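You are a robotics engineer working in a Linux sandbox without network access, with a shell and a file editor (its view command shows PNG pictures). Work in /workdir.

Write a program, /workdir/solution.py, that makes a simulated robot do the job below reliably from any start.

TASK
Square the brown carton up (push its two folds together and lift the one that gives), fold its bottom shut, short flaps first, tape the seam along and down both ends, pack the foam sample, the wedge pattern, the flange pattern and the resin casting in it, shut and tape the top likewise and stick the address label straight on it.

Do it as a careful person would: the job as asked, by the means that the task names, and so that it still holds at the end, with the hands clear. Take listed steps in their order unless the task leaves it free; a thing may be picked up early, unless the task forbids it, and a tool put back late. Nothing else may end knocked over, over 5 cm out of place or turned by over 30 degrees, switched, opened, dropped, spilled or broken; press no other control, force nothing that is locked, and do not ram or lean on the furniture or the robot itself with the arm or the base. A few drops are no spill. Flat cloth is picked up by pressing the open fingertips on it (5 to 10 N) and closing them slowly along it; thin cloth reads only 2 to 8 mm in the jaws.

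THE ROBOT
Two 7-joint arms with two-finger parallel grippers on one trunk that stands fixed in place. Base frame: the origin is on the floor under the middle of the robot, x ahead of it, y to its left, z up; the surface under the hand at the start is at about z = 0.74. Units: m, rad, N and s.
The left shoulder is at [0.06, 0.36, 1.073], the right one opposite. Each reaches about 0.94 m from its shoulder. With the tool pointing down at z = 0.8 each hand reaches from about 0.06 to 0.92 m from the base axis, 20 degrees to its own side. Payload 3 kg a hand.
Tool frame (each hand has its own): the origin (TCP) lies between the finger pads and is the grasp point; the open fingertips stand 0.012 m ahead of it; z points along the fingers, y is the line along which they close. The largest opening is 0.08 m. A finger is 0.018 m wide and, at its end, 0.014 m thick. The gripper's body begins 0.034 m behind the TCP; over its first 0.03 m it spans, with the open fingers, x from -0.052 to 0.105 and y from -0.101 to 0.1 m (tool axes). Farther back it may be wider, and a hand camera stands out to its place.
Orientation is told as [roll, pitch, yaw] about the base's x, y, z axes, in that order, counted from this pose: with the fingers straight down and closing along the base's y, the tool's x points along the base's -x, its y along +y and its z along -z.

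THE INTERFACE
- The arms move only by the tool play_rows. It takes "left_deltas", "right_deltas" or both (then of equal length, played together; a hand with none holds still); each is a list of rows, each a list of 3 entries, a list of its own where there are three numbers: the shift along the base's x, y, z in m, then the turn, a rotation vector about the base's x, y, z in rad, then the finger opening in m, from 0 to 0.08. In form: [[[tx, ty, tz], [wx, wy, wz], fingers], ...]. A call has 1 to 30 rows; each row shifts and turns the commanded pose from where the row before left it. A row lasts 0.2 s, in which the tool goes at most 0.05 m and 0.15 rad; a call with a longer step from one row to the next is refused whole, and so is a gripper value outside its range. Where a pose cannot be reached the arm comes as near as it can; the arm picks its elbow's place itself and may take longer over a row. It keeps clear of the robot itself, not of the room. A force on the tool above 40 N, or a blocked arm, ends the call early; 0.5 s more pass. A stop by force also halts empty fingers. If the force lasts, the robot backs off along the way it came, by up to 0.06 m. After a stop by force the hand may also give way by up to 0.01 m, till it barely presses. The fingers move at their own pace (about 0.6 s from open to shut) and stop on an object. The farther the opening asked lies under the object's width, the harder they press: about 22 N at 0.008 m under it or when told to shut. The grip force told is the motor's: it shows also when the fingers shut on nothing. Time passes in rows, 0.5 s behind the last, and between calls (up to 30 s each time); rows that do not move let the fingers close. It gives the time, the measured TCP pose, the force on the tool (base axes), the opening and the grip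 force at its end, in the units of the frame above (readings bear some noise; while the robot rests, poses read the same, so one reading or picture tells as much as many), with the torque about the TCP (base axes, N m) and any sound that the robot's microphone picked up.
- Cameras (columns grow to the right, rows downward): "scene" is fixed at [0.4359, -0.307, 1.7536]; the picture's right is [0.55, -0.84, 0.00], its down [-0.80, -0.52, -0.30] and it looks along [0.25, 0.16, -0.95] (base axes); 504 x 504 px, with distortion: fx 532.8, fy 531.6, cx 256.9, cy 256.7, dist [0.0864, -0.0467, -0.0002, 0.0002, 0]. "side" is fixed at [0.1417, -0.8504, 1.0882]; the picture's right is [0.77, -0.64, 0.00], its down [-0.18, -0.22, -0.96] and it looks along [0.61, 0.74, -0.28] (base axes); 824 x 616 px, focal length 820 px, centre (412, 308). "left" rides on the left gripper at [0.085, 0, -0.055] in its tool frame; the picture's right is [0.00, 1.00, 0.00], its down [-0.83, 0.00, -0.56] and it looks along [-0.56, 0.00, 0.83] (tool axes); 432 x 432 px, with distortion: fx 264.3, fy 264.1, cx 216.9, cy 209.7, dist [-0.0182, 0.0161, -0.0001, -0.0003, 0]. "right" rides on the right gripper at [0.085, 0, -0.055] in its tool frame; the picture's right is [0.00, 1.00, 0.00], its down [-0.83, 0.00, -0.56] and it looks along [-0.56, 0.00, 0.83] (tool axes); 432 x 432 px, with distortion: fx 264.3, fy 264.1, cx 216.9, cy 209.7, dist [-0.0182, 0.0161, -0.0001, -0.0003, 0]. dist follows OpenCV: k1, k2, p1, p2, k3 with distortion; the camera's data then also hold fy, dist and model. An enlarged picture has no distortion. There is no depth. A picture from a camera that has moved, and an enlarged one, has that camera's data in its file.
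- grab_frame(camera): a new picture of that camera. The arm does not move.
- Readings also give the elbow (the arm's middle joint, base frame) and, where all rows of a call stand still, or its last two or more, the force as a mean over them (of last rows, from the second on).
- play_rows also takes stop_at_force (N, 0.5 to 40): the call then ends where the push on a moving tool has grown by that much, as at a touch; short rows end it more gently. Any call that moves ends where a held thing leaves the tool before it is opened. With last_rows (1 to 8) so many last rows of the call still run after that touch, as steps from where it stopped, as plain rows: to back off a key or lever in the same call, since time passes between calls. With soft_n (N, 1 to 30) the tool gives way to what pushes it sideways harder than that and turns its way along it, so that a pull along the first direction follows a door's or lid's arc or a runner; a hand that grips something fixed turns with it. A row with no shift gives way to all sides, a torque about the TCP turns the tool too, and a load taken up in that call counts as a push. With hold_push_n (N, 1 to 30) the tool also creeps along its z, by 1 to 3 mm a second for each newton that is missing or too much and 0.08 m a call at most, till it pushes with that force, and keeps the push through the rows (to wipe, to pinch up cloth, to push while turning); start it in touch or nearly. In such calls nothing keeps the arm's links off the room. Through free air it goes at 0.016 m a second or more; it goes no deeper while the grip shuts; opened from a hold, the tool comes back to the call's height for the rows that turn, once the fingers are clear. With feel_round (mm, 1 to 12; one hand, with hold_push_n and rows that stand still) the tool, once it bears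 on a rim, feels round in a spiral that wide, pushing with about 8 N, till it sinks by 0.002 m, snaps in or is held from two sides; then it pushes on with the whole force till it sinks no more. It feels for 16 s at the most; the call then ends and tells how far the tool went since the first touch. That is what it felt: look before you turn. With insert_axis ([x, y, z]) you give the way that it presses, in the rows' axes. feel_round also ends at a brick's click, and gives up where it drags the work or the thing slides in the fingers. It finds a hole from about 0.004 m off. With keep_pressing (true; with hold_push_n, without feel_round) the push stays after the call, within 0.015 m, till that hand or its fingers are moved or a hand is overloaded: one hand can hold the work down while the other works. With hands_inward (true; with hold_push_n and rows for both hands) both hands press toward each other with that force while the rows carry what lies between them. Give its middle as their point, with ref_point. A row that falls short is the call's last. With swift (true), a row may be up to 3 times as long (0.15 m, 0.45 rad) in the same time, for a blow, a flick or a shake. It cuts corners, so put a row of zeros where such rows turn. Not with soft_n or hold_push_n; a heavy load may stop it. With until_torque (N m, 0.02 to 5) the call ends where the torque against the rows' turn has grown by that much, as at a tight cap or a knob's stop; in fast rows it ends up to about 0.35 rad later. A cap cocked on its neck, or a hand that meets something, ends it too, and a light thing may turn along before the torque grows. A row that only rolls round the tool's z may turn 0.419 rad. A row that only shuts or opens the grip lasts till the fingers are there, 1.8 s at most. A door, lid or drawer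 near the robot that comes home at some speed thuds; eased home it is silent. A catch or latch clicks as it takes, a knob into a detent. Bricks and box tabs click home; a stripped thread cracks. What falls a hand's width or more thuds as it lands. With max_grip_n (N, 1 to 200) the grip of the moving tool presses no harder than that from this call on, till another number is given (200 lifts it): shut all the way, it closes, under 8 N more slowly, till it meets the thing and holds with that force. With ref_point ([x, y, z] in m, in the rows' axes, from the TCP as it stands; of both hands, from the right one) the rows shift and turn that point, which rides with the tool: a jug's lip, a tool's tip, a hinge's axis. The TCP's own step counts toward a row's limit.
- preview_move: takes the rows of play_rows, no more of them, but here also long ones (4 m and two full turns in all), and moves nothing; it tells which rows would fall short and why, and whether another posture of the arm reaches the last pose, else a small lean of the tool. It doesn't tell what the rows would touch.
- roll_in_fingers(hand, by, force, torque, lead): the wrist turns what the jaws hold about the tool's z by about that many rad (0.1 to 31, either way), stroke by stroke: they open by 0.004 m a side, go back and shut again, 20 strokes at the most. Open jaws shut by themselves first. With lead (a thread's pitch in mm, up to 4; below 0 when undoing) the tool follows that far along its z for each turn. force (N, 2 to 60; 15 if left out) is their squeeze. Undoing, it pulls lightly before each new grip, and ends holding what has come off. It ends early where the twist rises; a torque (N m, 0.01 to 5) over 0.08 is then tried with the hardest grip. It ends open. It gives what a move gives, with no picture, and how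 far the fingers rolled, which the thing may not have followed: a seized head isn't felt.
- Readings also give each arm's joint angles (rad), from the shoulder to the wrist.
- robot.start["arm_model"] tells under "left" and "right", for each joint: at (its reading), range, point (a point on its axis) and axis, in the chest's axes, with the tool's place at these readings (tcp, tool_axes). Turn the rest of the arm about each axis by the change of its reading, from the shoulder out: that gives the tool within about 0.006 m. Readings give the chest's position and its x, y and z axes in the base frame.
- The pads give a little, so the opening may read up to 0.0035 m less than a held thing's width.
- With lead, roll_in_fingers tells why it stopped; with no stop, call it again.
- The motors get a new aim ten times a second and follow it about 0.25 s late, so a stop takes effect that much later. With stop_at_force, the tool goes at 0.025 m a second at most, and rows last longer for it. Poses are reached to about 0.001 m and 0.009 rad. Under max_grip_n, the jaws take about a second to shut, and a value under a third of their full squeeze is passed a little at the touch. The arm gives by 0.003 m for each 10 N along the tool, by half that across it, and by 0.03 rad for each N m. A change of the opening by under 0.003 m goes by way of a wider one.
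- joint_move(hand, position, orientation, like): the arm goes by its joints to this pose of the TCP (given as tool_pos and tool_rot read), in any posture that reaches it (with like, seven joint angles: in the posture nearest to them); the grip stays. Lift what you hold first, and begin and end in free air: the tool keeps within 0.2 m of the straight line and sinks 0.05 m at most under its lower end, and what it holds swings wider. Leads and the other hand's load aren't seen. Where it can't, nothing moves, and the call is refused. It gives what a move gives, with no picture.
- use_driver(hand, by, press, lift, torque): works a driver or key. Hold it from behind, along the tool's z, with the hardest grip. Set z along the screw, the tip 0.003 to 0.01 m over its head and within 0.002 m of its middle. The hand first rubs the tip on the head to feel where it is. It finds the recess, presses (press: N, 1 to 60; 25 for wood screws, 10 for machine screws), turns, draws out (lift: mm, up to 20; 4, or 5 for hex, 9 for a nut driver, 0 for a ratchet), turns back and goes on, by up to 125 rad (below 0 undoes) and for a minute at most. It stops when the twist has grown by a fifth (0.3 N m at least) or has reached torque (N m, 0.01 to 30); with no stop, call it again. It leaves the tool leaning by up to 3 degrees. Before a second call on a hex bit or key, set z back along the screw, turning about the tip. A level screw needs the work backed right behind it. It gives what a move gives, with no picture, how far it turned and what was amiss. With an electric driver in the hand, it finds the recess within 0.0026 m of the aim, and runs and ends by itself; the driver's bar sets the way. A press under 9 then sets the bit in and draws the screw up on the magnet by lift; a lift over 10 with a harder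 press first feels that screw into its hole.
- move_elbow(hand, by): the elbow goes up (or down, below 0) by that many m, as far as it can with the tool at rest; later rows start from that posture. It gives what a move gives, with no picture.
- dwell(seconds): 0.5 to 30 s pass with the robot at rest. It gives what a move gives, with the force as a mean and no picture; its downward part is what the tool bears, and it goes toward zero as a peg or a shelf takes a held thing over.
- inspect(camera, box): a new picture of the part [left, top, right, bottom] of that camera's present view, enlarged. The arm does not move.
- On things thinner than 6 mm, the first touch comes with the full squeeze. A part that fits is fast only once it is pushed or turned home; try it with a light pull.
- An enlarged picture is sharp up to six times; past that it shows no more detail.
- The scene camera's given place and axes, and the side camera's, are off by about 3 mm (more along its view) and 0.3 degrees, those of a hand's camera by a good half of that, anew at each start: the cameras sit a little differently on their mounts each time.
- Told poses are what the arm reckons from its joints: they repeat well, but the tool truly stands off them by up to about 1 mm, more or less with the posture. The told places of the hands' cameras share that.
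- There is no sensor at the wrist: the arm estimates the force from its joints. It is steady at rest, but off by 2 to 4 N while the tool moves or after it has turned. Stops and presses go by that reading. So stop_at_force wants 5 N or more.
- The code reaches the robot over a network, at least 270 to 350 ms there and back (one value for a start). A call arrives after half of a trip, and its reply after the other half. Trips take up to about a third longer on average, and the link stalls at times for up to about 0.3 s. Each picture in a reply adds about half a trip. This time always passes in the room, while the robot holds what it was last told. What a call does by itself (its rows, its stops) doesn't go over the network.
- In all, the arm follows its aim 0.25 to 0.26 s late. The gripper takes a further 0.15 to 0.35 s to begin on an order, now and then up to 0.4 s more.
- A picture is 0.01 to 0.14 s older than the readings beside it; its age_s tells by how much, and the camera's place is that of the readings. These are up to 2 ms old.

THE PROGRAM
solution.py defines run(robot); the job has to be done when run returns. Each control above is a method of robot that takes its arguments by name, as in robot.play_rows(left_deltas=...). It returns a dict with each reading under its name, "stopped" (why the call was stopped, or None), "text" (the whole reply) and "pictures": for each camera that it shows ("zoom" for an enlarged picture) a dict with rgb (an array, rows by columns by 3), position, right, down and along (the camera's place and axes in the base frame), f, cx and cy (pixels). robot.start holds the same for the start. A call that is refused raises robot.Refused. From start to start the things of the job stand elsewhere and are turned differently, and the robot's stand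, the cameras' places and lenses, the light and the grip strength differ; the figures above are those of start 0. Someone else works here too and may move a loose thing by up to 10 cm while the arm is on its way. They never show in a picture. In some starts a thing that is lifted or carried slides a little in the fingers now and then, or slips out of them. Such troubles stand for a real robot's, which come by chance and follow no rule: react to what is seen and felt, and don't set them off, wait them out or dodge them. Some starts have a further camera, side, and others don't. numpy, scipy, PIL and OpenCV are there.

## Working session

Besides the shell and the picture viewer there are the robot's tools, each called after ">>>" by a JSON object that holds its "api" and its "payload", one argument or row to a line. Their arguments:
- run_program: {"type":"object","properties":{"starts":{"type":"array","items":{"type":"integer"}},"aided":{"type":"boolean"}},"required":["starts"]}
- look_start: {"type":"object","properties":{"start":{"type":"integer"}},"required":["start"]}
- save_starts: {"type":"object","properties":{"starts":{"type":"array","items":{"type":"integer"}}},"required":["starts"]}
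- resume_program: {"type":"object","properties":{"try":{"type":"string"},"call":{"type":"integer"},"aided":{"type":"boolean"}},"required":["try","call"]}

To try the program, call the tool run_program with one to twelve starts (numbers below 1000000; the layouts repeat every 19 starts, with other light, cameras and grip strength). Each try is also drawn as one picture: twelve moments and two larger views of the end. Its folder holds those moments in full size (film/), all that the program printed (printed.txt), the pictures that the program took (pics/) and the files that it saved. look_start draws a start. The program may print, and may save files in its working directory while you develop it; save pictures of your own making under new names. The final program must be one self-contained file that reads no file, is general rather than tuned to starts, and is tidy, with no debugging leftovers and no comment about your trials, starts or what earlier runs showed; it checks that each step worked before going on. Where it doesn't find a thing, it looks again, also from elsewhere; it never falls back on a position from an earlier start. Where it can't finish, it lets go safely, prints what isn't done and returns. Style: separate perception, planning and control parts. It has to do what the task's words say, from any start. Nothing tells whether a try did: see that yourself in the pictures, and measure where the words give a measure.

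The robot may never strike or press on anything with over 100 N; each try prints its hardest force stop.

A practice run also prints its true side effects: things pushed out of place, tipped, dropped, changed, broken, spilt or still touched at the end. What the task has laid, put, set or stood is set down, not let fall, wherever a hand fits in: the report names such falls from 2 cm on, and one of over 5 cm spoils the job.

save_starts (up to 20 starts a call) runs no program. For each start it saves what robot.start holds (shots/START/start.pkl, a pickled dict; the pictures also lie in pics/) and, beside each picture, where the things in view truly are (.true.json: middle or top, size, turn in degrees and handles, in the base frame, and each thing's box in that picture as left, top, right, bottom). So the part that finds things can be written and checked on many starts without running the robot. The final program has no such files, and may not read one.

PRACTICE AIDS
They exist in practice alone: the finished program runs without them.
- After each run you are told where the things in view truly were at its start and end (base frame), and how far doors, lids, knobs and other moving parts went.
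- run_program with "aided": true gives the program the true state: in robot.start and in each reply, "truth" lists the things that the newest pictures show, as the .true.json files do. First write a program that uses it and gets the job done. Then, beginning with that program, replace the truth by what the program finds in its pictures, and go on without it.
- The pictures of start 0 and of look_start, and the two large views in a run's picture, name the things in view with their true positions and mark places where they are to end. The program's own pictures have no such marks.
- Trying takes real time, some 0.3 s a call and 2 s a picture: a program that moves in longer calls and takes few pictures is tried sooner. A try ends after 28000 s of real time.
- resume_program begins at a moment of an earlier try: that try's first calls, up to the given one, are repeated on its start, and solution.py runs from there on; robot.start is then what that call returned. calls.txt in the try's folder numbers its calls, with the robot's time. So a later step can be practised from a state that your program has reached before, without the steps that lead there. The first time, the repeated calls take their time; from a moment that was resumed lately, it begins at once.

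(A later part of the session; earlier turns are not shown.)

```bash
cd /workdir && cat src/3b_layout.py src/4_control.py
```

```text
# ======================================================================
# Planning: places and grasps that keep clear of the other things
# ======================================================================

def skin(parts, spacing=0.012):
    """Points on the bounding blocks of the parts."""
    clouds = []
    for part in parts:
        lo, hi = part.min(0), part.max(0)
        grid = np.stack(np.meshgrid(*[np.linspace(a, b, int((b - a) / spacing) + 2)
                                      for a, b in zip(lo, hi)]), -1).reshape(-1, 3)
        clouds.append(grid[((grid == lo) | (grid == hi)).any(1)])
    return np.vstack(clouds)


HAND_SKIN = skin(hand_parts(0.05))


def underside(*clouds):
    """The lowest point over each square centimetre."""
    points = np.vstack(clouds)
    points = points[np.argsort(points[:, 2])]
    cells = np.round(points[:, :2] / 0.01).astype(int) @ (1000, 1)
    return points[np.unique(cells, return_index=True)[1]]


def swept(stroke):
    return underside(*[pose.carry(HAND_SKIN) for pair in stroke for pose in pair if pose])


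def clearance(points, boxes):
    return min(box.gap(points) for box in boxes)


def board_boxes(table):
    """The instruction board, which leans back."""
    return [Box(Place(table.back + 0.25 * z, -0.37, 0), vec(0, -0.35, -1), vec(1, 0.35, z + 0.05))
            for z in np.arange(0, 0.35, 0.05)]


def carton_box(place):
    """The open carton with its long flaps bent outward."""
    return [Box(place, vec(-END, -SIDE - 0.045, -1), vec(END, SIDE + 0.045, SHUT + STILTS))]


FLAT_SKIN = skin([np.vstack(lying_carton(2))])


def roomiest(places, cloud, boxes, liked):
    """The place nearest to the liked one at which the cloud keeps clear."""
    def worth(place):
        return (min(clearance(place.to_base(cloud), boxes), 0.02) - 0.08 * place.distance(liked)
                - 0.0002 * abs(place.yaw - liked.yaw))
    return max(places, key=worth)


def places_within(xs, ys, yaws, least_x):
    """Places on a grid, none nearer than least_x."""
    return [Place(x, y, yaw) for x in sorted({max(x, least_x) for x in np.arange(*xs, 0.015)})
            for y in np.arange(*ys, 0.015) for yaw in yaws]


class Layout(NamedTuple):
    """Where the carton is squared, turned over and worked on, and the room that this takes."""
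    squaring: Place
    turning: Place
    work: Place
    room: np.ndarray


def plan_layout(table, boxes):
    stand, lay, upright = map(carrying_strokes, (STAND_UP, LAY_DOWN, SET_UPRIGHT))
    lying = skin([block((-END, -STILTS, 0), (END, STILTS, 0.01))])
    nominal = Place(0.58, -0.135, -106)

    squaring_room = underside(FLAT_SKIN, swept(sum(squaring_strokes(), [])),
                              swept(stand[0] + stand[1]) + X * 0.03)
    turning_room = underside(lying, swept(lay[1] + lay[2] + upright[0] + upright[1]))
    early_room = underside(lying * (1, SIDE / STILTS, 1),
                           swept(stand[2] + lay[0] + upright[2] + flaring_stroke()
                                 + long_flap_stroke(nominal, STILTS, 0, 0)))
    late_room = swept(short_flap_stroke(SHUT, 120) + long_flap_stroke(nominal, SHUT, -34, -28)
                      + sum(taping_strokes(2 * SHUT, gun_hold()), []))

    squaring = roomiest(places_within((0.53, 0.65), (-0.30, -0.18), (-85, -92, -99), table.front + 0.1),
                        squaring_room, boxes, Place(0.6, -0.24, -92))
    turning = roomiest(places_within((0.53, 0.61), (-0.27, -0.16), (-97,), table.front + 0.095),
                       turning_room, boxes, Place(0.57, -0.21, -97))
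    options = places_within((0.52, 0.61), (-0.2, -0.11), (-106,), table.front + 0.095)
    work = roomiest([place for place in options if far_flap_lean(place, SHUT, -28) < 0.55] or options,
                    underside(early_room, late_room), boxes, nominal)
    room = underside(squaring.to_base(squaring_room), turning.to_base(turning_room), work.to_base(early_room))
    return Layout(squaring, turning, work, room)


def plan_drag(start, goal, boxes):
    """Base frame: where the next drag toward the goal ends, and its stroke."""
    turn = wrap(goal.yaw - start.yaw)
    shares = np.ceil(abs(turn) / 50 + 1e-6)
    yaw = wrap(start.yaw + turn / shares)
    middle = goal.to_base(X * FLAT_MIDDLE) - heading(yaw) * FLAT_MIDDLE
    shifts = (0,) if shares == 1 else (0, -0.03, 0.03)
    ends = [Place(middle[0] + dx, middle[1] + dy, yaw) for dx in shifts for dy in shifts]

    def worth(end, radius):
        way = [start.toward(end, share).to_base(FLAT_SKIN) for share in np.linspace(0.2, 1, 5)]
        return (min(clearance(np.vstack(way), boxes), 0.01)
                + min(clearance(swept(drag_stroke(start, end, radius)[::3]), boxes), 0.01))

    end, radius = max(itertools.product(ends, (0.165, 0.14, 0.115)), key=lambda option: worth(*option))
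    return end, drag_stroke(start, end, radius)


def plan_labelling(table, boxes, label, work):
    """A place for the shut carton that leaves the left hand room to take the label."""
    picking = swept(sum(label_pick_stroke(label), []))
    cloud = swept(sum(carrying_strokes(SHIFT), []) + labelling_stroke(label_hold()))

    def leaves_room(place):
        return Box(place, vec(-END, -SIDE, -1), vec(END, SIDE, 2 * SHUT)).gap(picking) > 0.02

    if leaves_room(work):
        return work
    options = places_within((0.53, 0.61), (-0.33, -0.14), (-100,), table.front + 0.1)
    return roomiest(list(filter(leaves_room, options)) or options, cloud, boxes, work)


class Grasp(NamedTuple):
    hand: str
    pose: Pose                   # in the item's frame
    room: float


def hand_room(hand, pose, boxes):
    """The clearance of a hand that comes down to this pose; below all else if it is out of reach."""
    if not (reachable(hand, pose) and reachable(hand, pose.up(0.2))):
        return -1.0
    return clearance(pose.carry(skin(hand_parts(pose.grip))), boxes)


def plan_grasp(item, place, boxes, hands, leans):
    """The grasp from above with the most room; earlier hands and leans are preferred."""
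    options = []
    for hand, lean, margin in itertools.product(hands, leans, (0.024, 0.014)):
        for turn in range(0, 360, 30 if item.round else 180):
            pose = Pose(vec(item.grip_at, 0, item.hi[2] - 0.001),
                        tipped(heading(turn), lean, heading(turn)), min(item.width + margin, 0.08))
            room = hand_room(hand, pose.at(place), boxes)
            yaw, middle = twist(hand, pose.at(place))
            liking = (min(room, 0.008) + 0.2 * margin - 0.002 * hands.index(hand)
                      - 0.0001 * abs(lean) - 1e-5 * abs(yaw - middle + 90 * SIDES[hand]))
            options.append((liking, Grasp(hand, pose, room)))
    return max(options, key=lambda option: option[0])[1]


def plan_parking(item, place, grasp, lean, table, boxes, later, room):
    """A free spot out of the room, from which the item can be packed once the later obstacles stand."""
    spots = [Place(x, y, yaw) for x in np.arange(table.front + 0.05, 0.82, 0.02)
             for y in np.arange(0.0, table.left - 0.045, 0.02) for yaw in range(0, 360, 45)]
    spots.sort(key=lambda spot: spot.distance(place) + 0.0002 * abs(wrap(spot.yaw - place.yaw)))
    body = skin([np.vstack(item.parts)])
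    for gap in (0.045, 0.03, 0.015):
        for spot in spots:
            if (clearance(spot.to_base(body), boxes + later) > gap
                    and spot.to_base(body)[:, 0].min() > table.front + 0.005
                    and Box.about(spot, item.parts).gap(room) > 0.02
                    and hand_room(grasp.hand, grasp.pose.at(spot), boxes) > 0.005
                    and plan_grasp(item, spot, boxes + later, ("left",), (lean,)).room > 0.005):
                return spot
    return None


# ======================================================================
# Control: the arms
# ======================================================================

ROW_SHIFT, ROW_TURN = 0.04, 0.14


class Arms:
    """Plays strokes, and keeps track of where each hand has been told to be."""

    def __init__(self, robot):
        self.robot = robot
        self.reply = robot.start
        self.sounds = []
        self.aim = {hand: self.pose(hand).jaws(float(np.clip(self.opening(hand), 0, 0.08)))
                    for hand in HANDS}

    def pose(self, hand):
        turn = Rotation.from_euler("xyz", self.reply[f"{hand}_tool_rot"]).as_matrix()
        return Pose(np.array(self.reply[f"{hand}_tool_pos"], float), turn @ DOWN)

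    def opening(self, hand):
        return self.reply[f"{hand}_gripper_width"]

    def force(self, hand):
        return np.array(self.reply[f"{hand}_ft_force"], float)

    def off_aim(self, hand, goal):
        pose = self.pose(hand)
        return (np.linalg.norm(pose.p - goal.p) > 0.01
                or np.linalg.norm(rotation_vector(pose.R @ goal.R.T)) > 0.06)

    def trim(self, hand):
        """Count further moves from where the hand really is."""
        self.aim[hand] = self.pose(hand).jaws(self.aim[hand].grip)

    @staticmethod
    def turning(hand, start, goal):
        """Orientations on the way as a function of the share, going round the side the wrist allows."""
        if max(start.R[2, 2], goal.R[2, 2]) > -0.4:
            turn = rotation_vector(goal.R @ start.R.T)
            return lambda share: Rotation.from_rotvec(turn * share).as_matrix() @ start.R
        yaws = [twist(hand, pose)[0] for pose in (start, goal)]
        leans = [rotation_vector(spin(Z, -yaw) @ pose.R @ DOWN) for yaw, pose in zip(yaws, (start, goal))]
        return lambda share: (spin(Z, yaws[0] + share * (yaws[1] - yaws[0]))
                              @ Rotation.from_rotvec(leans[0] + share * (leans[1] - leans[0])).as_matrix() @ DOWN)

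    def rows_to(self, goals):
        """Rows that take the hands to their goals together."""
        ways = {hand: self.turning(hand, self.aim[hand], goal) for hand, goal in goals.items()}
        count = max(max(goal.rows, np.linalg.norm(goal.p - self.aim[hand].p) / ROW_SHIFT,
                        *(np.linalg.norm(rotation_vector(ways[hand](s + 0.01) @ ways[hand](s).T)) * 100 / ROW_TURN
                          for s in (0, 0.5, 0.99))) for hand, goal in goals.items())
        count = int(np.ceil(count - 1e-6))
        rows = {}
        for hand, goal in goals.items():
            grip = float(self.aim[hand].grip if goal.grip is None else goal.grip)
            shift = ((goal.p - self.aim[hand].p) / count).tolist()
            turns = [ways[hand](share) for share in np.linspace(0, 1, count + 1)]
            rows[hand] = [[shift, rotation_vector(b @ a.T).tolist(), grip] for a, b in zip(turns, turns[1:])]
            self.aim[hand] = Pose(goal.p, goal.R, grip)
        return rows

    def play(self, stroke, **options):
        """Play a stroke in the base frame; raise Trouble if it is stopped or falls short."""
        hands = [hand for index, hand in enumerate(HANDS) if any(pair[index] for pair in stroke)]
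        rows = {hand: [] for hand in hands}
        for pair in stroke:
            goals = {hand: pose or self.aim[hand] for hand, pose in zip(HANDS, pair) if hand in hands}
            for hand, more in self.rows_to(goals).items():
                rows[hand] += more
        self.sounds = []
        for first in range(0, len(rows[hands[0]]), 30):
            part = {hand: rows[hand][first:first + 30] for hand in hands}
            self.reply = self.robot.play_rows(**{f"{hand}_deltas": part[hand] for hand in hands}, **options)
            for line in re.findall(r"heard:(.*)", self.reply["text"]):
                self.sounds += re.findall(r"\w+", line)
            if self.reply["stopped"] or "short by" in self.reply["text"]:
                row = re.search(r"row (\d+)", self.reply["stopped"] or "")
                for hand in hands:
                    last = min(int(row.group(1)), len(part[hand])) if row else len(part[hand])
                    self.aim[hand] = self.pose(hand).jaws(part[hand][last - 1][2])
                raise Trouble(self.reply["stopped"] or "a pose is out of reach")

    def move(self, hand, *poses):
        self.play(alone(hand, *poses))

    def try_play(self, stroke, **options):
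        try:
            self.play(stroke, **options)
        except Trouble:
            return False
        return True

    def feel(self, hand, *poses):
        """Move slowly through the poses, but no farther than to a touch."""
        try:
            self.play(alone(hand, *poses), stop_at_force=8)
        except Trouble as trouble:
            if "changed by" not in str(trouble):
                raise

    def travel(self, pair):
        """Go through free air, rising early, and end with elbow and wrist in a plain posture."""
        halfway = tuple(goal and Pose(self.aim[hand].p + (goal.p - self.aim[hand].p)
                                      * (0.35, 0.35, 0.8 if goal.p[2] > self.aim[hand].p[2] else 0.1),
                                      self.turning(hand, self.aim[hand], goal)(0.3))
                        for hand, goal in zip(HANDS, pair))
        self.try_play([halfway, pair])
        for hand, goal in zip(HANDS, pair):
            joints = self.reply[f"{hand}_joint angles"]
            if goal and (self.off_aim(hand, goal) or abs(joints[2]) > 0.9 or abs(joints[4]) > 0.9):
                self.reposture(hand, goal)

    def reposture(self, hand, goal):
        azimuth = bearing(goal.p - SHOULDERS[hand])
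        turns = np.radians([-azimuth, twist(hand, goal)[0] - azimuth]) * SIDES[hand]
        try:
            self.reply = self.robot.joint_move(
                hand=hand, position=goal.p.tolist(), like=[turns[0], 0.0, 0.0, 2.1, 0.0, 1.0, turns[1]],
                orientation=Rotation.from_matrix(goal.R @ DOWN).as_euler("xyz").tolist())
        except self.robot.Refused:
            pass
        self.trim(hand)
        if self.off_aim(hand, goal):
            raise Trouble(f"the {hand} hand can't get into place")

    def back_off(self):
        """Take both hands off whatever they touch, and up."""
        for hand in HANDS:
            pose = self.aim[hand]
            away = Z if pose.R[2, 2] < -0.85 else unit(0.5 * Z - pose.R[:, 2])
            self.try_play(alone(hand, pose.shifted(0.03 * away).slow(4)))
        for hand in HANDS:
            pose = self.aim[hand]
            inward = unit((SHOULDERS[hand] - pose.p) * (1, 1, 0)) * 0.04 * (stretch(hand, pose) > 0.62)
            rise = max(1.07 - pose.p[2], 0.06)
            self.try_play(alone(hand, pose.up(0.6 * rise).slow(8), pose.up(rise).shifted(inward).slow(4)))

    def picture(self, hand):
        reply = self.robot.grab_frame(camera=hand)
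        return reply["pictures"][hand]
```

```bash
cd /workdir && cat src/5_job.py
```

```text
# ======================================================================
# The job
# ======================================================================

ATTEMPTS = 4
WHOLE_TABLE = (0.3, 1.0, -0.62, 0.36)
SHORT_FOLDED, ALL_FOLDED = (68, 68, 0, 0), (88, 88, 45, 45)
FLARED = (0, 0, -31, -24)


class Job:
    """The steps.  Each begins by looking at how things stand, so that it can be tried again."""

    def __init__(self, robot):
        self.arms = Arms(robot)
        self.white = {}
        self.table = self.layout = self.carton = self.label = self.gun = self.gun_home = None
        self.items = {}              # name: shape and place of what is still on the table
        self.carried = None          # hand and pose at which the item in it was taken
        self.handle = None           # the gun's handle as seen when it was taken

    def steps(self):
        packing = [(f"pack the {stowing.name}", lambda stowing=stowing: self.pack(stowing))
                   for stowing in PACKING]
        return [("find the things", self.survey),
                ("make room for the carton", self.make_room),
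                ("square the carton up", self.square_up),
                ("stand the carton bottom up", self.stand_up),
                ("fold the bottom shut", lambda: self.fold_flaps(STILTS)),
                ("tape the bottom", lambda: self.tape(STILTS)),
                ("turn the carton upright", self.turn_upright),
                ("open the top wide", self.flare),
                *packing,
                ("fold the top shut", lambda: self.fold_flaps(SHUT)),
                ("tape the top", lambda: self.tape(SHUT)),
                ("stick the label on", self.stick_label),
                ("press the label down and check it", self.check_label)]

    def run(self):
        steps = self.steps()
        while steps and self.attempt(*steps[0]):
            steps.pop(0)
        print("Not done: " + "; ".join(name for name, _ in steps) if steps else "All done.")

    def attempt(self, name, step):
        for _ in range(ATTEMPTS):
            try:
                step()
                return True
            except (Trouble, self.arms.robot.Refused) as trouble:
                print(f"Could not {name}: {trouble}")
                self.let_go()
        return False

    def let_go(self):
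        """Take the hands clear and put down what they hold."""
        try:
            self.arms.back_off()
            if self.handle is not None and self.arms.opening("right") > 0.012:
                self.arms.travel((survey_poses(0.55)[0], None))
                self.return_gun()
            if self.carried and self.arms.opening(self.carried[0]) > 0.012:
                self.put_down(*self.carried)
        except (Trouble, self.arms.robot.Refused) as trouble:
            print(f"Could not let go as planned: {trouble}")
            self.arms.back_off()
        if self.arms.opening("right") < 0.012:
            self.handle = None
        self.carried = None

    # ---- Looking ----

    def look(self, *hands):
        views = []
        for hand in hands or HANDS:
            view = View(self.arms.picture(hand), self.white.get(hand))
            for other in HANDS:
                parts = hand_parts(self.arms.opening(other))[:4 if other == hand else None]
                view.hide([self.arms.pose(other).carry(part) for part in parts])
            self.white[hand] = view.white
            self.arms.trim(hand)
            views.append(view)
        return views

    def look_over_table(self):
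        views = []
        for x in (0.56, 0.76):
            self.arms.travel(survey_poses(x))
            views += self.look()
        return views

    def survey(self):
        self.white = {}
        views = self.look_over_table()
        carton = find_flat_carton(views, (*WHOLE_TABLE[:3], 0.1))
        self.gun = self.gun_home = find_gun(views, (0.3, 1.0, -0.9, 0.0))
        self.label = find_label(views, (0.5, 1.05, -0.3, 0.35))
        items = {name: find_item(views, item, area=WHOLE_TABLE) for name, item in ITEMS.items()}
        things = {"carton": carton, "tape gun": self.gun, "label": self.label, **items}
        if not all(things.values()):
            raise Trouble("can't see the " + ", ".join(name for name in things if not things[name]))
        self.carton = carton.place
        self.items = {name: (ITEMS[name], found.place) for name, found in items.items()}
        self.table = find_table(views, placed(lying_carton(2))(self.carton)
                                + placed([GUN_HANDLE, GUN_ROLL, GUN_NOSE])(self.gun)
                                + [place.to_base(part) for item, place in self.items.values()
                                   for part in item.parts])
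        self.layout = plan_layout(self.table, self.fixtures())

    def fixtures(self):
        return (board_boxes(self.table) + [Box.about(self.label, [FEEDER, LABEL])]
                + [Box.about(self.gun, [part]) for part in (GUN_HANDLE, GUN_ROLL, GUN_NOSE)])

    def obstacles(self, but=None):
        return self.fixtures() + [Box.about(place, item.parts)
                                  for name, (item, place) in self.items.items() if name != but]

    def see_carton(self, height, *stages):
        """Look at the carton from both ends; a stage is a shape and its likely states.

        Gives the index of the stage that fits best, its state and the views.
        """
        for area in (None, around(self.carton, 0.16)):
            poses = carton_view_poses(self.carton, height)
            self.arms.travel(raised(poses, 0.05) if area else poses)
            views = self.look()
            yaws = np.arange(-45, 46, 9) + self.carton.yaw
            finds = [locate(views, "card", shape, states, self.carton, area, yaws) for shape, states in stages]
            best = max(filter(None, finds), key=lambda found: found.score, default=None)
            if best and (area or best.score > 0.7):
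                self.carton = best.place
                return [found is best for found in finds].index(True), best.state, views
        raise Trouble("can't make out the carton")

    def see_flaps(self, middle, *states):
        stage = (lambda flaps: standing_carton(middle, flaps), states)
        return self.see_carton(middle + 0.02, stage)[1:]

    def seek_item(self, name):
        """Look for an item round its last place, and then all over the table."""
        place = self.items[name][1]
        x, y = np.clip(place.x, 0.5, 0.72), np.clip(place.y, 0.0, 0.25)
        self.arms.travel((looking(vec(x, y, TABLE), -10, 75, 0.42).jaws(0.08), None))
        for views in (lambda: self.look("left"), self.look_over_table):
            seen = views()
            finds = [(find_item(seen, item, area=WHOLE_TABLE), item) for item in ITEMS[name].postures()]
            finds = [(found.score + 0.08 * (item is ITEMS[name]), item, found.place)
                     for found, item in finds if found]
            if finds:
                self.items[name] = max(finds, key=lambda find: find[0])[1:]
                return
        raise Trouble(f"can't see the {name}")

    # ---- Moving items ----

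    def pick(self, name, plan):
        """Take an item up with the grasp that plan(item, place) gives; None if it gives none."""
        for _ in range(ATTEMPTS):
            item, place = self.items[name]
            grasp = plan(item, place)
            if grasp is None:
                return None
            hand, pose = grasp.hand, grasp.pose.at(place)
            self.arms.move(hand, pose.up(0.22), pose.up(0.065))
            found = find_item(self.look(hand), item, place)
            if not found or found.place.distance(place) > 0.015 or abs(wrap(found.place.yaw - place.yaw)) > 15:
                self.arms.move(hand, pose.up(0.22))
                self.make_way(hand)
                self.seek_item(name)
                continue
            self.items[name] = item, found.place
            pose = grasp.pose.at(found.place)
            self.arms.move(hand, pose.up(0.035).slow(2), pose.slow(4), pose.jaws(0.0).slow(5))
            if abs(self.arms.opening(hand) - item.width) < 0.012:
                self.carried = hand, pose
                self.arms.move(hand, pose.jaws(0.0).up(0.03).slow(3), pose.jaws(0.0).up(0.22))
                if self.arms.opening(hand) > 0.012:
                    return grasp
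            self.carried = None
            self.arms.move(hand, self.arms.aim[hand].jaws(pose.grip).slow(3), pose.up(0.22))
        raise Trouble(f"can't get hold of the {name}")

    def make_way(self, hand):
        if hand == "right":
            self.arms.travel((None, survey_poses(0.56)[1]))

    def put_down(self, hand, pose):
        """Lower what the hand holds at this pose until it bears, and let go."""
        held = pose.jaws(0.0)
        self.arms.move(hand, held.up(0.22), held.up(0.05), held.up(0.025).slow(3))
        self.arms.feel(hand, held.up(-0.001))
        self.carried = None
        self.arms.move(hand, self.arms.aim[hand].jaws(pose.grip).slow(4), pose.up(0.04).slow(2), pose.up(0.22))
        self.make_way(hand)

    def park(self, name, beside, room):
        """Move an item to where it is out of the room and can be packed from."""
        lean = next(stowing.lean for stowing in PACKING if stowing.name == name)
        later = carton_box(self.layout.work)
        boxes = self.obstacles(name) + beside
        spots = []

        def plan(item, place):
            grasp = plan_grasp(item, place, boxes, HANDS, (0, 12, -12, 24, -24, -34))
            spots.append(plan_parking(item, place, grasp, lean, self.table, boxes, later, room))
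            if grasp.hand == "right":
                self.arms.travel((looking(vec(0.55, 0.4, TABLE), 0, 72, 0.5), None))
            return grasp if spots[-1] and grasp.room > -0.02 else None

        grasp = self.pick(name, plan)
        if grasp:
            self.put_down(grasp.hand, grasp.pose.at(spots[-1]))
            self.items[name] = self.items[name][0], spots[-1]
        return bool(grasp)

    def make_room(self):
        """Move the items that lie where the carton and the hands will be."""
        drag = plan_drag(self.carton, self.layout.squaring, self.fixtures())[1]
        room = underside(self.layout.room, swept(drag[::3]))
        flat = [Box.about(self.carton, lying_carton(2))]
        leans = {stowing.name: stowing.lean for stowing in PACKING}
        for name in 2 * sorted(self.items, key=lambda name: -self.items[name][1].y):
            item, place = self.items[name]
            boxes = self.fixtures() + carton_box(self.layout.work)
            if (Box.about(place, item.parts).gap(room) < 0.012
                    or plan_grasp(item, place, boxes, ("left",), (leans[name],)).room < 0.003):
                self.park(name, flat, room)

    # ---- The carton ----

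    def see_lying_carton(self):
        """The angle to which the lying carton is opened."""
        return self.see_carton(0.04, (lying_shape, [(2,), (20,), (45,), (68,)]))[1][0]

    def still_there(self, angle):
        """Whether the cameras, close over the carton, show it where it was."""
        points = self.carton.to_base(inner_points(lying_carton(angle), 400))
        signs = evidence(self.look(), "card", points)
        return np.sum(signs < -0.5) < 0.12 * np.sum(np.abs(signs) > 0.5)

    def square_up(self):
        goal = self.layout.squaring
        tips = iter((0.0045, 0.006, 0.0035))
        for _ in range(9):
            angle = self.see_lying_carton()
            if angle > 55:
                return
            if angle < 25 and (self.carton.distance(goal) > 0.012 or abs(wrap(self.carton.yaw - goal.yaw)) > 4):
                end, stroke = plan_drag(self.carton, goal, self.obstacles())
                self.arms.play(stroke[:1])
                if self.still_there(angle):
                    self.arms.play(stroke[1:])
                    self.carton = end
                continue
            hover, lift, bend = (at(self.carton, stroke) for stroke in
                                 squaring_strokes(angle if angle > 6 else 2, next(tips, 0.0045)))
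            self.arms.play(hover)
            if self.still_there(angle) and not self.arms.try_play(lift + bend):
                self.arms.back_off()
        raise Trouble("it doesn't stay open")

    def carry(self, turn, pivot, end):
        self.arms.play(carrying_stroke(turn, self.carton, pivot, end))
        self.carton = end

    def stand_up(self):
        standing = (lambda flaps: standing_carton(STILTS, flaps), [OPEN])
        stage, state, _ = self.see_carton(0.08, standing, (lying_shape, [(68,), (85,)]))
        if stage == 1:
            self.carton = Place(*self.carton.to_base(X * cos(state[0]) * WIDTH / 2)[:2], self.carton.yaw)
            pivot = Place(*self.layout.squaring.to_base(X * 0.03)[:2], self.layout.squaring.yaw)
            self.carry(STAND_UP, pivot, self.layout.work)
            self.see_carton(STILTS + 0.02, standing)

    def fold_flaps(self, middle):
        begun = OPEN if middle == STILTS else FLARED
        states = [begun, SHORT_FOLDED[:2] + begun[2:], ALL_FOLDED[:3] + begun[3:], ALL_FOLDED]
        flaps, _ = self.see_flaps(middle, *states)
        if min(flaps[:2]) < 40 and max(flaps[2:]) < 15:
            self.arms.play(at(self.carton, short_flap_stroke(middle, 130 if middle == STILTS else 120)))
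            flaps, _ = self.see_flaps(middle, *states)
            if min(flaps[:2]) < 40:
                raise Trouble("a short flap is still up")
        if min(flaps[2:]) < 28:
            near, far = np.minimum(flaps[2:] - 3, (20, 0))
            self.arms.play(at(self.carton, long_flap_stroke(self.carton, middle, near, far)))
            flaps, _ = self.see_flaps(middle, *states)
        if min(flaps[2:]) < 28:
            raise Trouble("a long flap is still up")

    def turn_upright(self):
        stages = [(lambda flaps: standing_carton(STILTS, flaps), [CLOSED]),
                  (lambda state: lying_carton(state[0], CLOSED), [(90,)]),
                  (lambda flaps: standing_carton(SHUT, flaps), [OPEN])]
        for _ in range(4):
            stage = self.see_carton(0.1, *stages)[0]
            if stage == 0:
                self.carry(LAY_DOWN, self.layout.turning, self.layout.turning)
            elif stage == 1:
                self.carry(SET_UPRIGHT, self.layout.turning, self.layout.work)
            else:
                return
        raise Trouble("it doesn't turn over")

    def flare(self):
        flaps, _ = self.see_flaps(SHUT, OPEN, FLARED)
        if max(flaps[2:]) > -12:
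            self.arms.play(at(self.carton, flaring_stroke()))
            flaps, _ = self.see_flaps(SHUT, OPEN, FLARED)
        if max(flaps[2:]) > -12:
            raise Trouble("a long flap is still in the way")

    # ---- Taping ----

    def take_gun(self):
        for _ in range(ATTEMPTS):
            grasp = Pose(self.gun.origin, self.gun.axes, 0.08).holding(gun_hold())
            self.arms.travel((None, grasp.shifted(-0.03 * heading(self.gun.yaw)).up(0.2)))
            gun = find_gun(self.look("right"), around(self.gun, 0.13))
            if gun is None:
                self.arms.travel((None, survey_poses(0.7)[1]))
                self.gun = find_gun(self.look("right"), (0.3, 1.0, -0.9, 0.1)) or self.gun
                continue
            self.gun = gun
            grasp = Pose(gun.origin, gun.axes, 0.08).holding(gun_hold())
            self.arms.move("right", grasp.shifted(-0.02 * heading(gun.yaw)).up(0.08))
            if handle_at(self.look("right"), gun) < 0.3:
                continue
            grasp = grasp.jaws(0.05)
            self.arms.move("right", grasp.up(0.045).slow(2), grasp.slow(5), grasp.jaws(0.0).slow(5))
            if 0.016 < self.arms.opening("right") < 0.028:
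                self.handle = handle_seen(self.look("right")[0], self.arms.pose("right"))
                if self.handle is not None:
                    self.arms.move("right", grasp.jaws(0.0).up(0.03).slow(4), grasp.jaws(0.0).up(0.1).slow(3))
                    return
            self.arms.move("right", grasp.slow(3), grasp.up(0.1))
        raise Trouble("can't get hold of the tape gun")

    def gun_slip(self):
        """By how much the gun has turned and sunk in the fingers since it was taken."""
        seen = handle_seen(self.look("right")[0], self.arms.pose("right"), self.handle)
        if seen is None:
            raise Trouble("the tape gun is not in the hand")
        return (seen - self.handle)[:2]

    def return_gun(self):
        if self.arms.aim["right"].R[2, 2] > -0.9:
            top = max(self.arms.aim["right"].p[2] - TABLE - 0.22, 2 * SHUT)
            way = gun_way(self.carton, min(top, STILTS + SHUT) + 0.03)
            self.arms.move("right", *way[::-1])
        rest = Pose(self.gun_home.origin, self.gun_home.axes)
        self.arms.move("right", rest.holding(gun_hold()).up(0.1).slow(14))
        slip, deeper = self.gun_slip()
        rest = rest.holding(gun_hold(slip, 0, deeper))
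        self.arms.move("right", rest.up(0.04).slow(3), rest.up(0.015).slow(3))
        self.arms.feel("right", rest.up(-0.001))
        self.gun, self.handle = self.gun_home, None
        self.arms.move("right", self.arms.aim["right"].jaws(0.05).slow(4), rest.up(0.04).slow(2), rest.up(0.2))

    def lay_tape(self, top):
        place = self.carton
        way = gun_way(place, top)
        self.arms.move("right", way[0].slow(14), *way[1:])
        slip, deeper = self.gun_slip()
        seen = gun_seen(self.look("left")[0], self.arms.pose("right"), slip, deeper)
        along = seen[1] if seen is not None and abs(seen[1]) > 0.004 else 0.0
        hold = gun_hold(slip, along, deeper)
        strokes = Taping(*(at(place, stroke) for stroke in taping_strokes(top, hold)))
        self.arms.play(strokes.hold_flaps)
        self.arms.play(strokes.anchor)
        if "rip" not in self.arms.sounds:
            strokes = Taping(*(at(place, stroke) for stroke in taping_strokes(top, hold, 0.004)))
            self.arms.play(strokes.anchor)
        for stroke in strokes[2:]:
            self.arms.play(stroke)

    def taped(self, middle):
        flaps, views = self.see_flaps(middle, CLOSED, ALL_FOLDED)
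        if min(flaps[2:]) < 80:
            return False
        seam, left, right = tape_cover(views, self.carton, middle + SHUT)
        return seam > 0.85 and min(left, right) > 0.02

    def tape(self, middle):
        if not self.taped(middle):
            self.take_gun()
            self.lay_tape(middle + SHUT)
            self.return_gun()
            if not self.taped(middle):
                raise Trouble("the tape is not on all the way")

    # ---- Packing ----

    def look_inside(self, item):
        """Look down into the carton, take its place anew, and give the item's span in it."""
        above = Pose(vec(0, -0.03, 0.35), tipped(Y, 16, Y), 0.08)
        self.arms.move("left", above.at(self.carton))
        views = self.look()
        found = locate(views, "card", lambda flaps: standing_carton(SHUT, flaps), [FLARED], self.carton)
        if found is None:
            self.see_flaps(SHUT, FLARED)
            return self.look_inside(item)
        self.carton = found.place
        return packed_span(views[0], self.carton, item)

    def pack(self, stowing):
        name = stowing.name
        self.arms.travel((None, looking(self.carton.to_base(Z * 0.08), self.carton.yaw + 165, 45, 0.56)))
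        if self.arms.aim["left"].grip < 0.08 and self.look_inside(ITEMS[name]):
            del self.items[name]
            return

        def plan(item, place):
            boxes = self.obstacles(name) + carton_box(self.carton)
            grasp = plan_grasp(item, place, boxes, ("left",), (stowing.lean,))
            return grasp if grasp.room > -0.003 else None

        if not self.pick(name, plan):
            self.park(name, carton_box(self.carton), self.carton.to_base(FLAT_SKIN[:1]))
            raise Trouble("there was no room to take it")
        self.stow(stowing, self.items[name][0])
        if not self.look_inside(ITEMS[name]):
            raise Trouble("it is not in the carton")
        del self.items[name]

    def stow(self, stowing, item):
        """Set the item in the left hand down in the carton, and push it aside for the next."""
        def hand(tilt, lean, height, x=None):
            return inside(tilt, lean, height, x).at(self.carton)

        lean = stowing.lean
        self.arms.move("left", hand(0, lean, 0.25), hand(0, lean, 0.15), hand(0, lean, 0.11).slow(3))
        self.arms.trim("left")
        for tilt in (stowing.tilt, stowing.tilt / 2, 0):
            low = FLOOR + item.hi[2] * cos(tilt) + item.hi[1] * abs(sin(tilt))
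            self.arms.move("left", hand(0, lean, low + 0.055).slow(2), hand(tilt, lean, low + 0.042).slow(4))
            self.arms.feel("left", hand(tilt, lean, low))
            if self.arms.pose("left").p[2] < TABLE + low + 0.012 or tilt == 0:
                break
            self.arms.move("left", hand(tilt, lean, low + 0.045).slow(3))
        self.carried = None
        released = self.arms.aim["left"].jaws(self.arms.opening("left") + 0.011)
        self.arms.move("left", released.slow(4), hand(tilt, lean, max(0.072, released.p[2] - TABLE + 0.02)).slow(3))
        if stowing.push and tilt == stowing.tilt:
            tilt, x, opening = stowing.push
            lean = 5
            self.arms.move("left", hand(tilt, lean, 0.068).jaws(0.0).slow(6), hand(tilt, lean, 0.06))
            self.arms.feel("left", hand(tilt, lean, 0.038))
            if self.arms.pose("left").p[2] < TABLE + 0.046:
                upright = hand(0, lean, 0.038, x)
                self.arms.move("left", upright.slow(5), *[upright.jaws(grip).slow(2) for grip
                                                         in np.arange(0.02, opening + 0.001, 0.02)],
                               upright.jaws(max(opening - 0.03, 0)).slow(2))
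        self.arms.move("left", hand(0, lean, 0.095).slow(5), hand(0, lean, 0.25))

    # ---- The label ----

    def take_label(self):
        for _ in range(ATTEMPTS):
            self.arms.travel(label_pick_stroke(self.label)[0][0])
            label = find_label(self.look("left"), around(self.label, 0.12))
            if label is None:
                self.label = find_label(self.look_over_table(), (0.5, 1.05, -0.3, 0.35)) or self.label
                continue
            moved, self.label = label.distance(self.label) > 0.015, label
            if not moved:
                self.arms.play(sum(label_pick_stroke(label), []))
                return
        raise Trouble("can't see the label on its feeder")

    def stick_label(self):
        if self.arms.aim["left"].grip > 0:
            self.see_flaps(SHUT, CLOSED)
            place = plan_labelling(self.table, self.fixtures(), self.label, self.carton)
            if place is not self.carton:
                self.carry(SHIFT, place, place)
                self.see_flaps(SHUT, CLOSED)
            self.take_label()
        hold = label_hold()
        watch = looking(self.carton.to_base(LABEL_SPOT + Z * 0.06), self.carton.yaw + 165, 50, 0.32)
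        self.arms.play([(label_hover(hold, 0.08).at(self.carton), watch.jaws(0.08))])
        for height in (0.035, 0.025):
            self.arms.move("left", label_hover(hold, height).at(self.carton).slow(4))
            hold = label_seen(self.look("right")[0], self.arms.pose("left"))
            if hold is None:
                self.arms.move("left", self.arms.aim["left"].up(0.08))
                self.arms.aim["left"] = self.arms.aim["left"].jaws(0.03)
                raise Trouble("the label is not in the hand")
        self.arms.try_play(at(self.carton, labelling_stroke(hold))) or self.arms.back_off()

    def check_label(self):
        _, views = self.see_flaps(SHUT, CLOSED)
        label = find_stuck_label(views, self.carton, LABEL_SPOT)
        if label is None:
            self.arms.play(at(self.carton, pressing_stroke()))
            raise Trouble("the label doesn't lie flat on the top")
        if abs(label[2]) > 6:
            print(f"The label is {abs(label[2]):.0f} degrees off straight.")


def run(robot):
    Job(robot).run()
```

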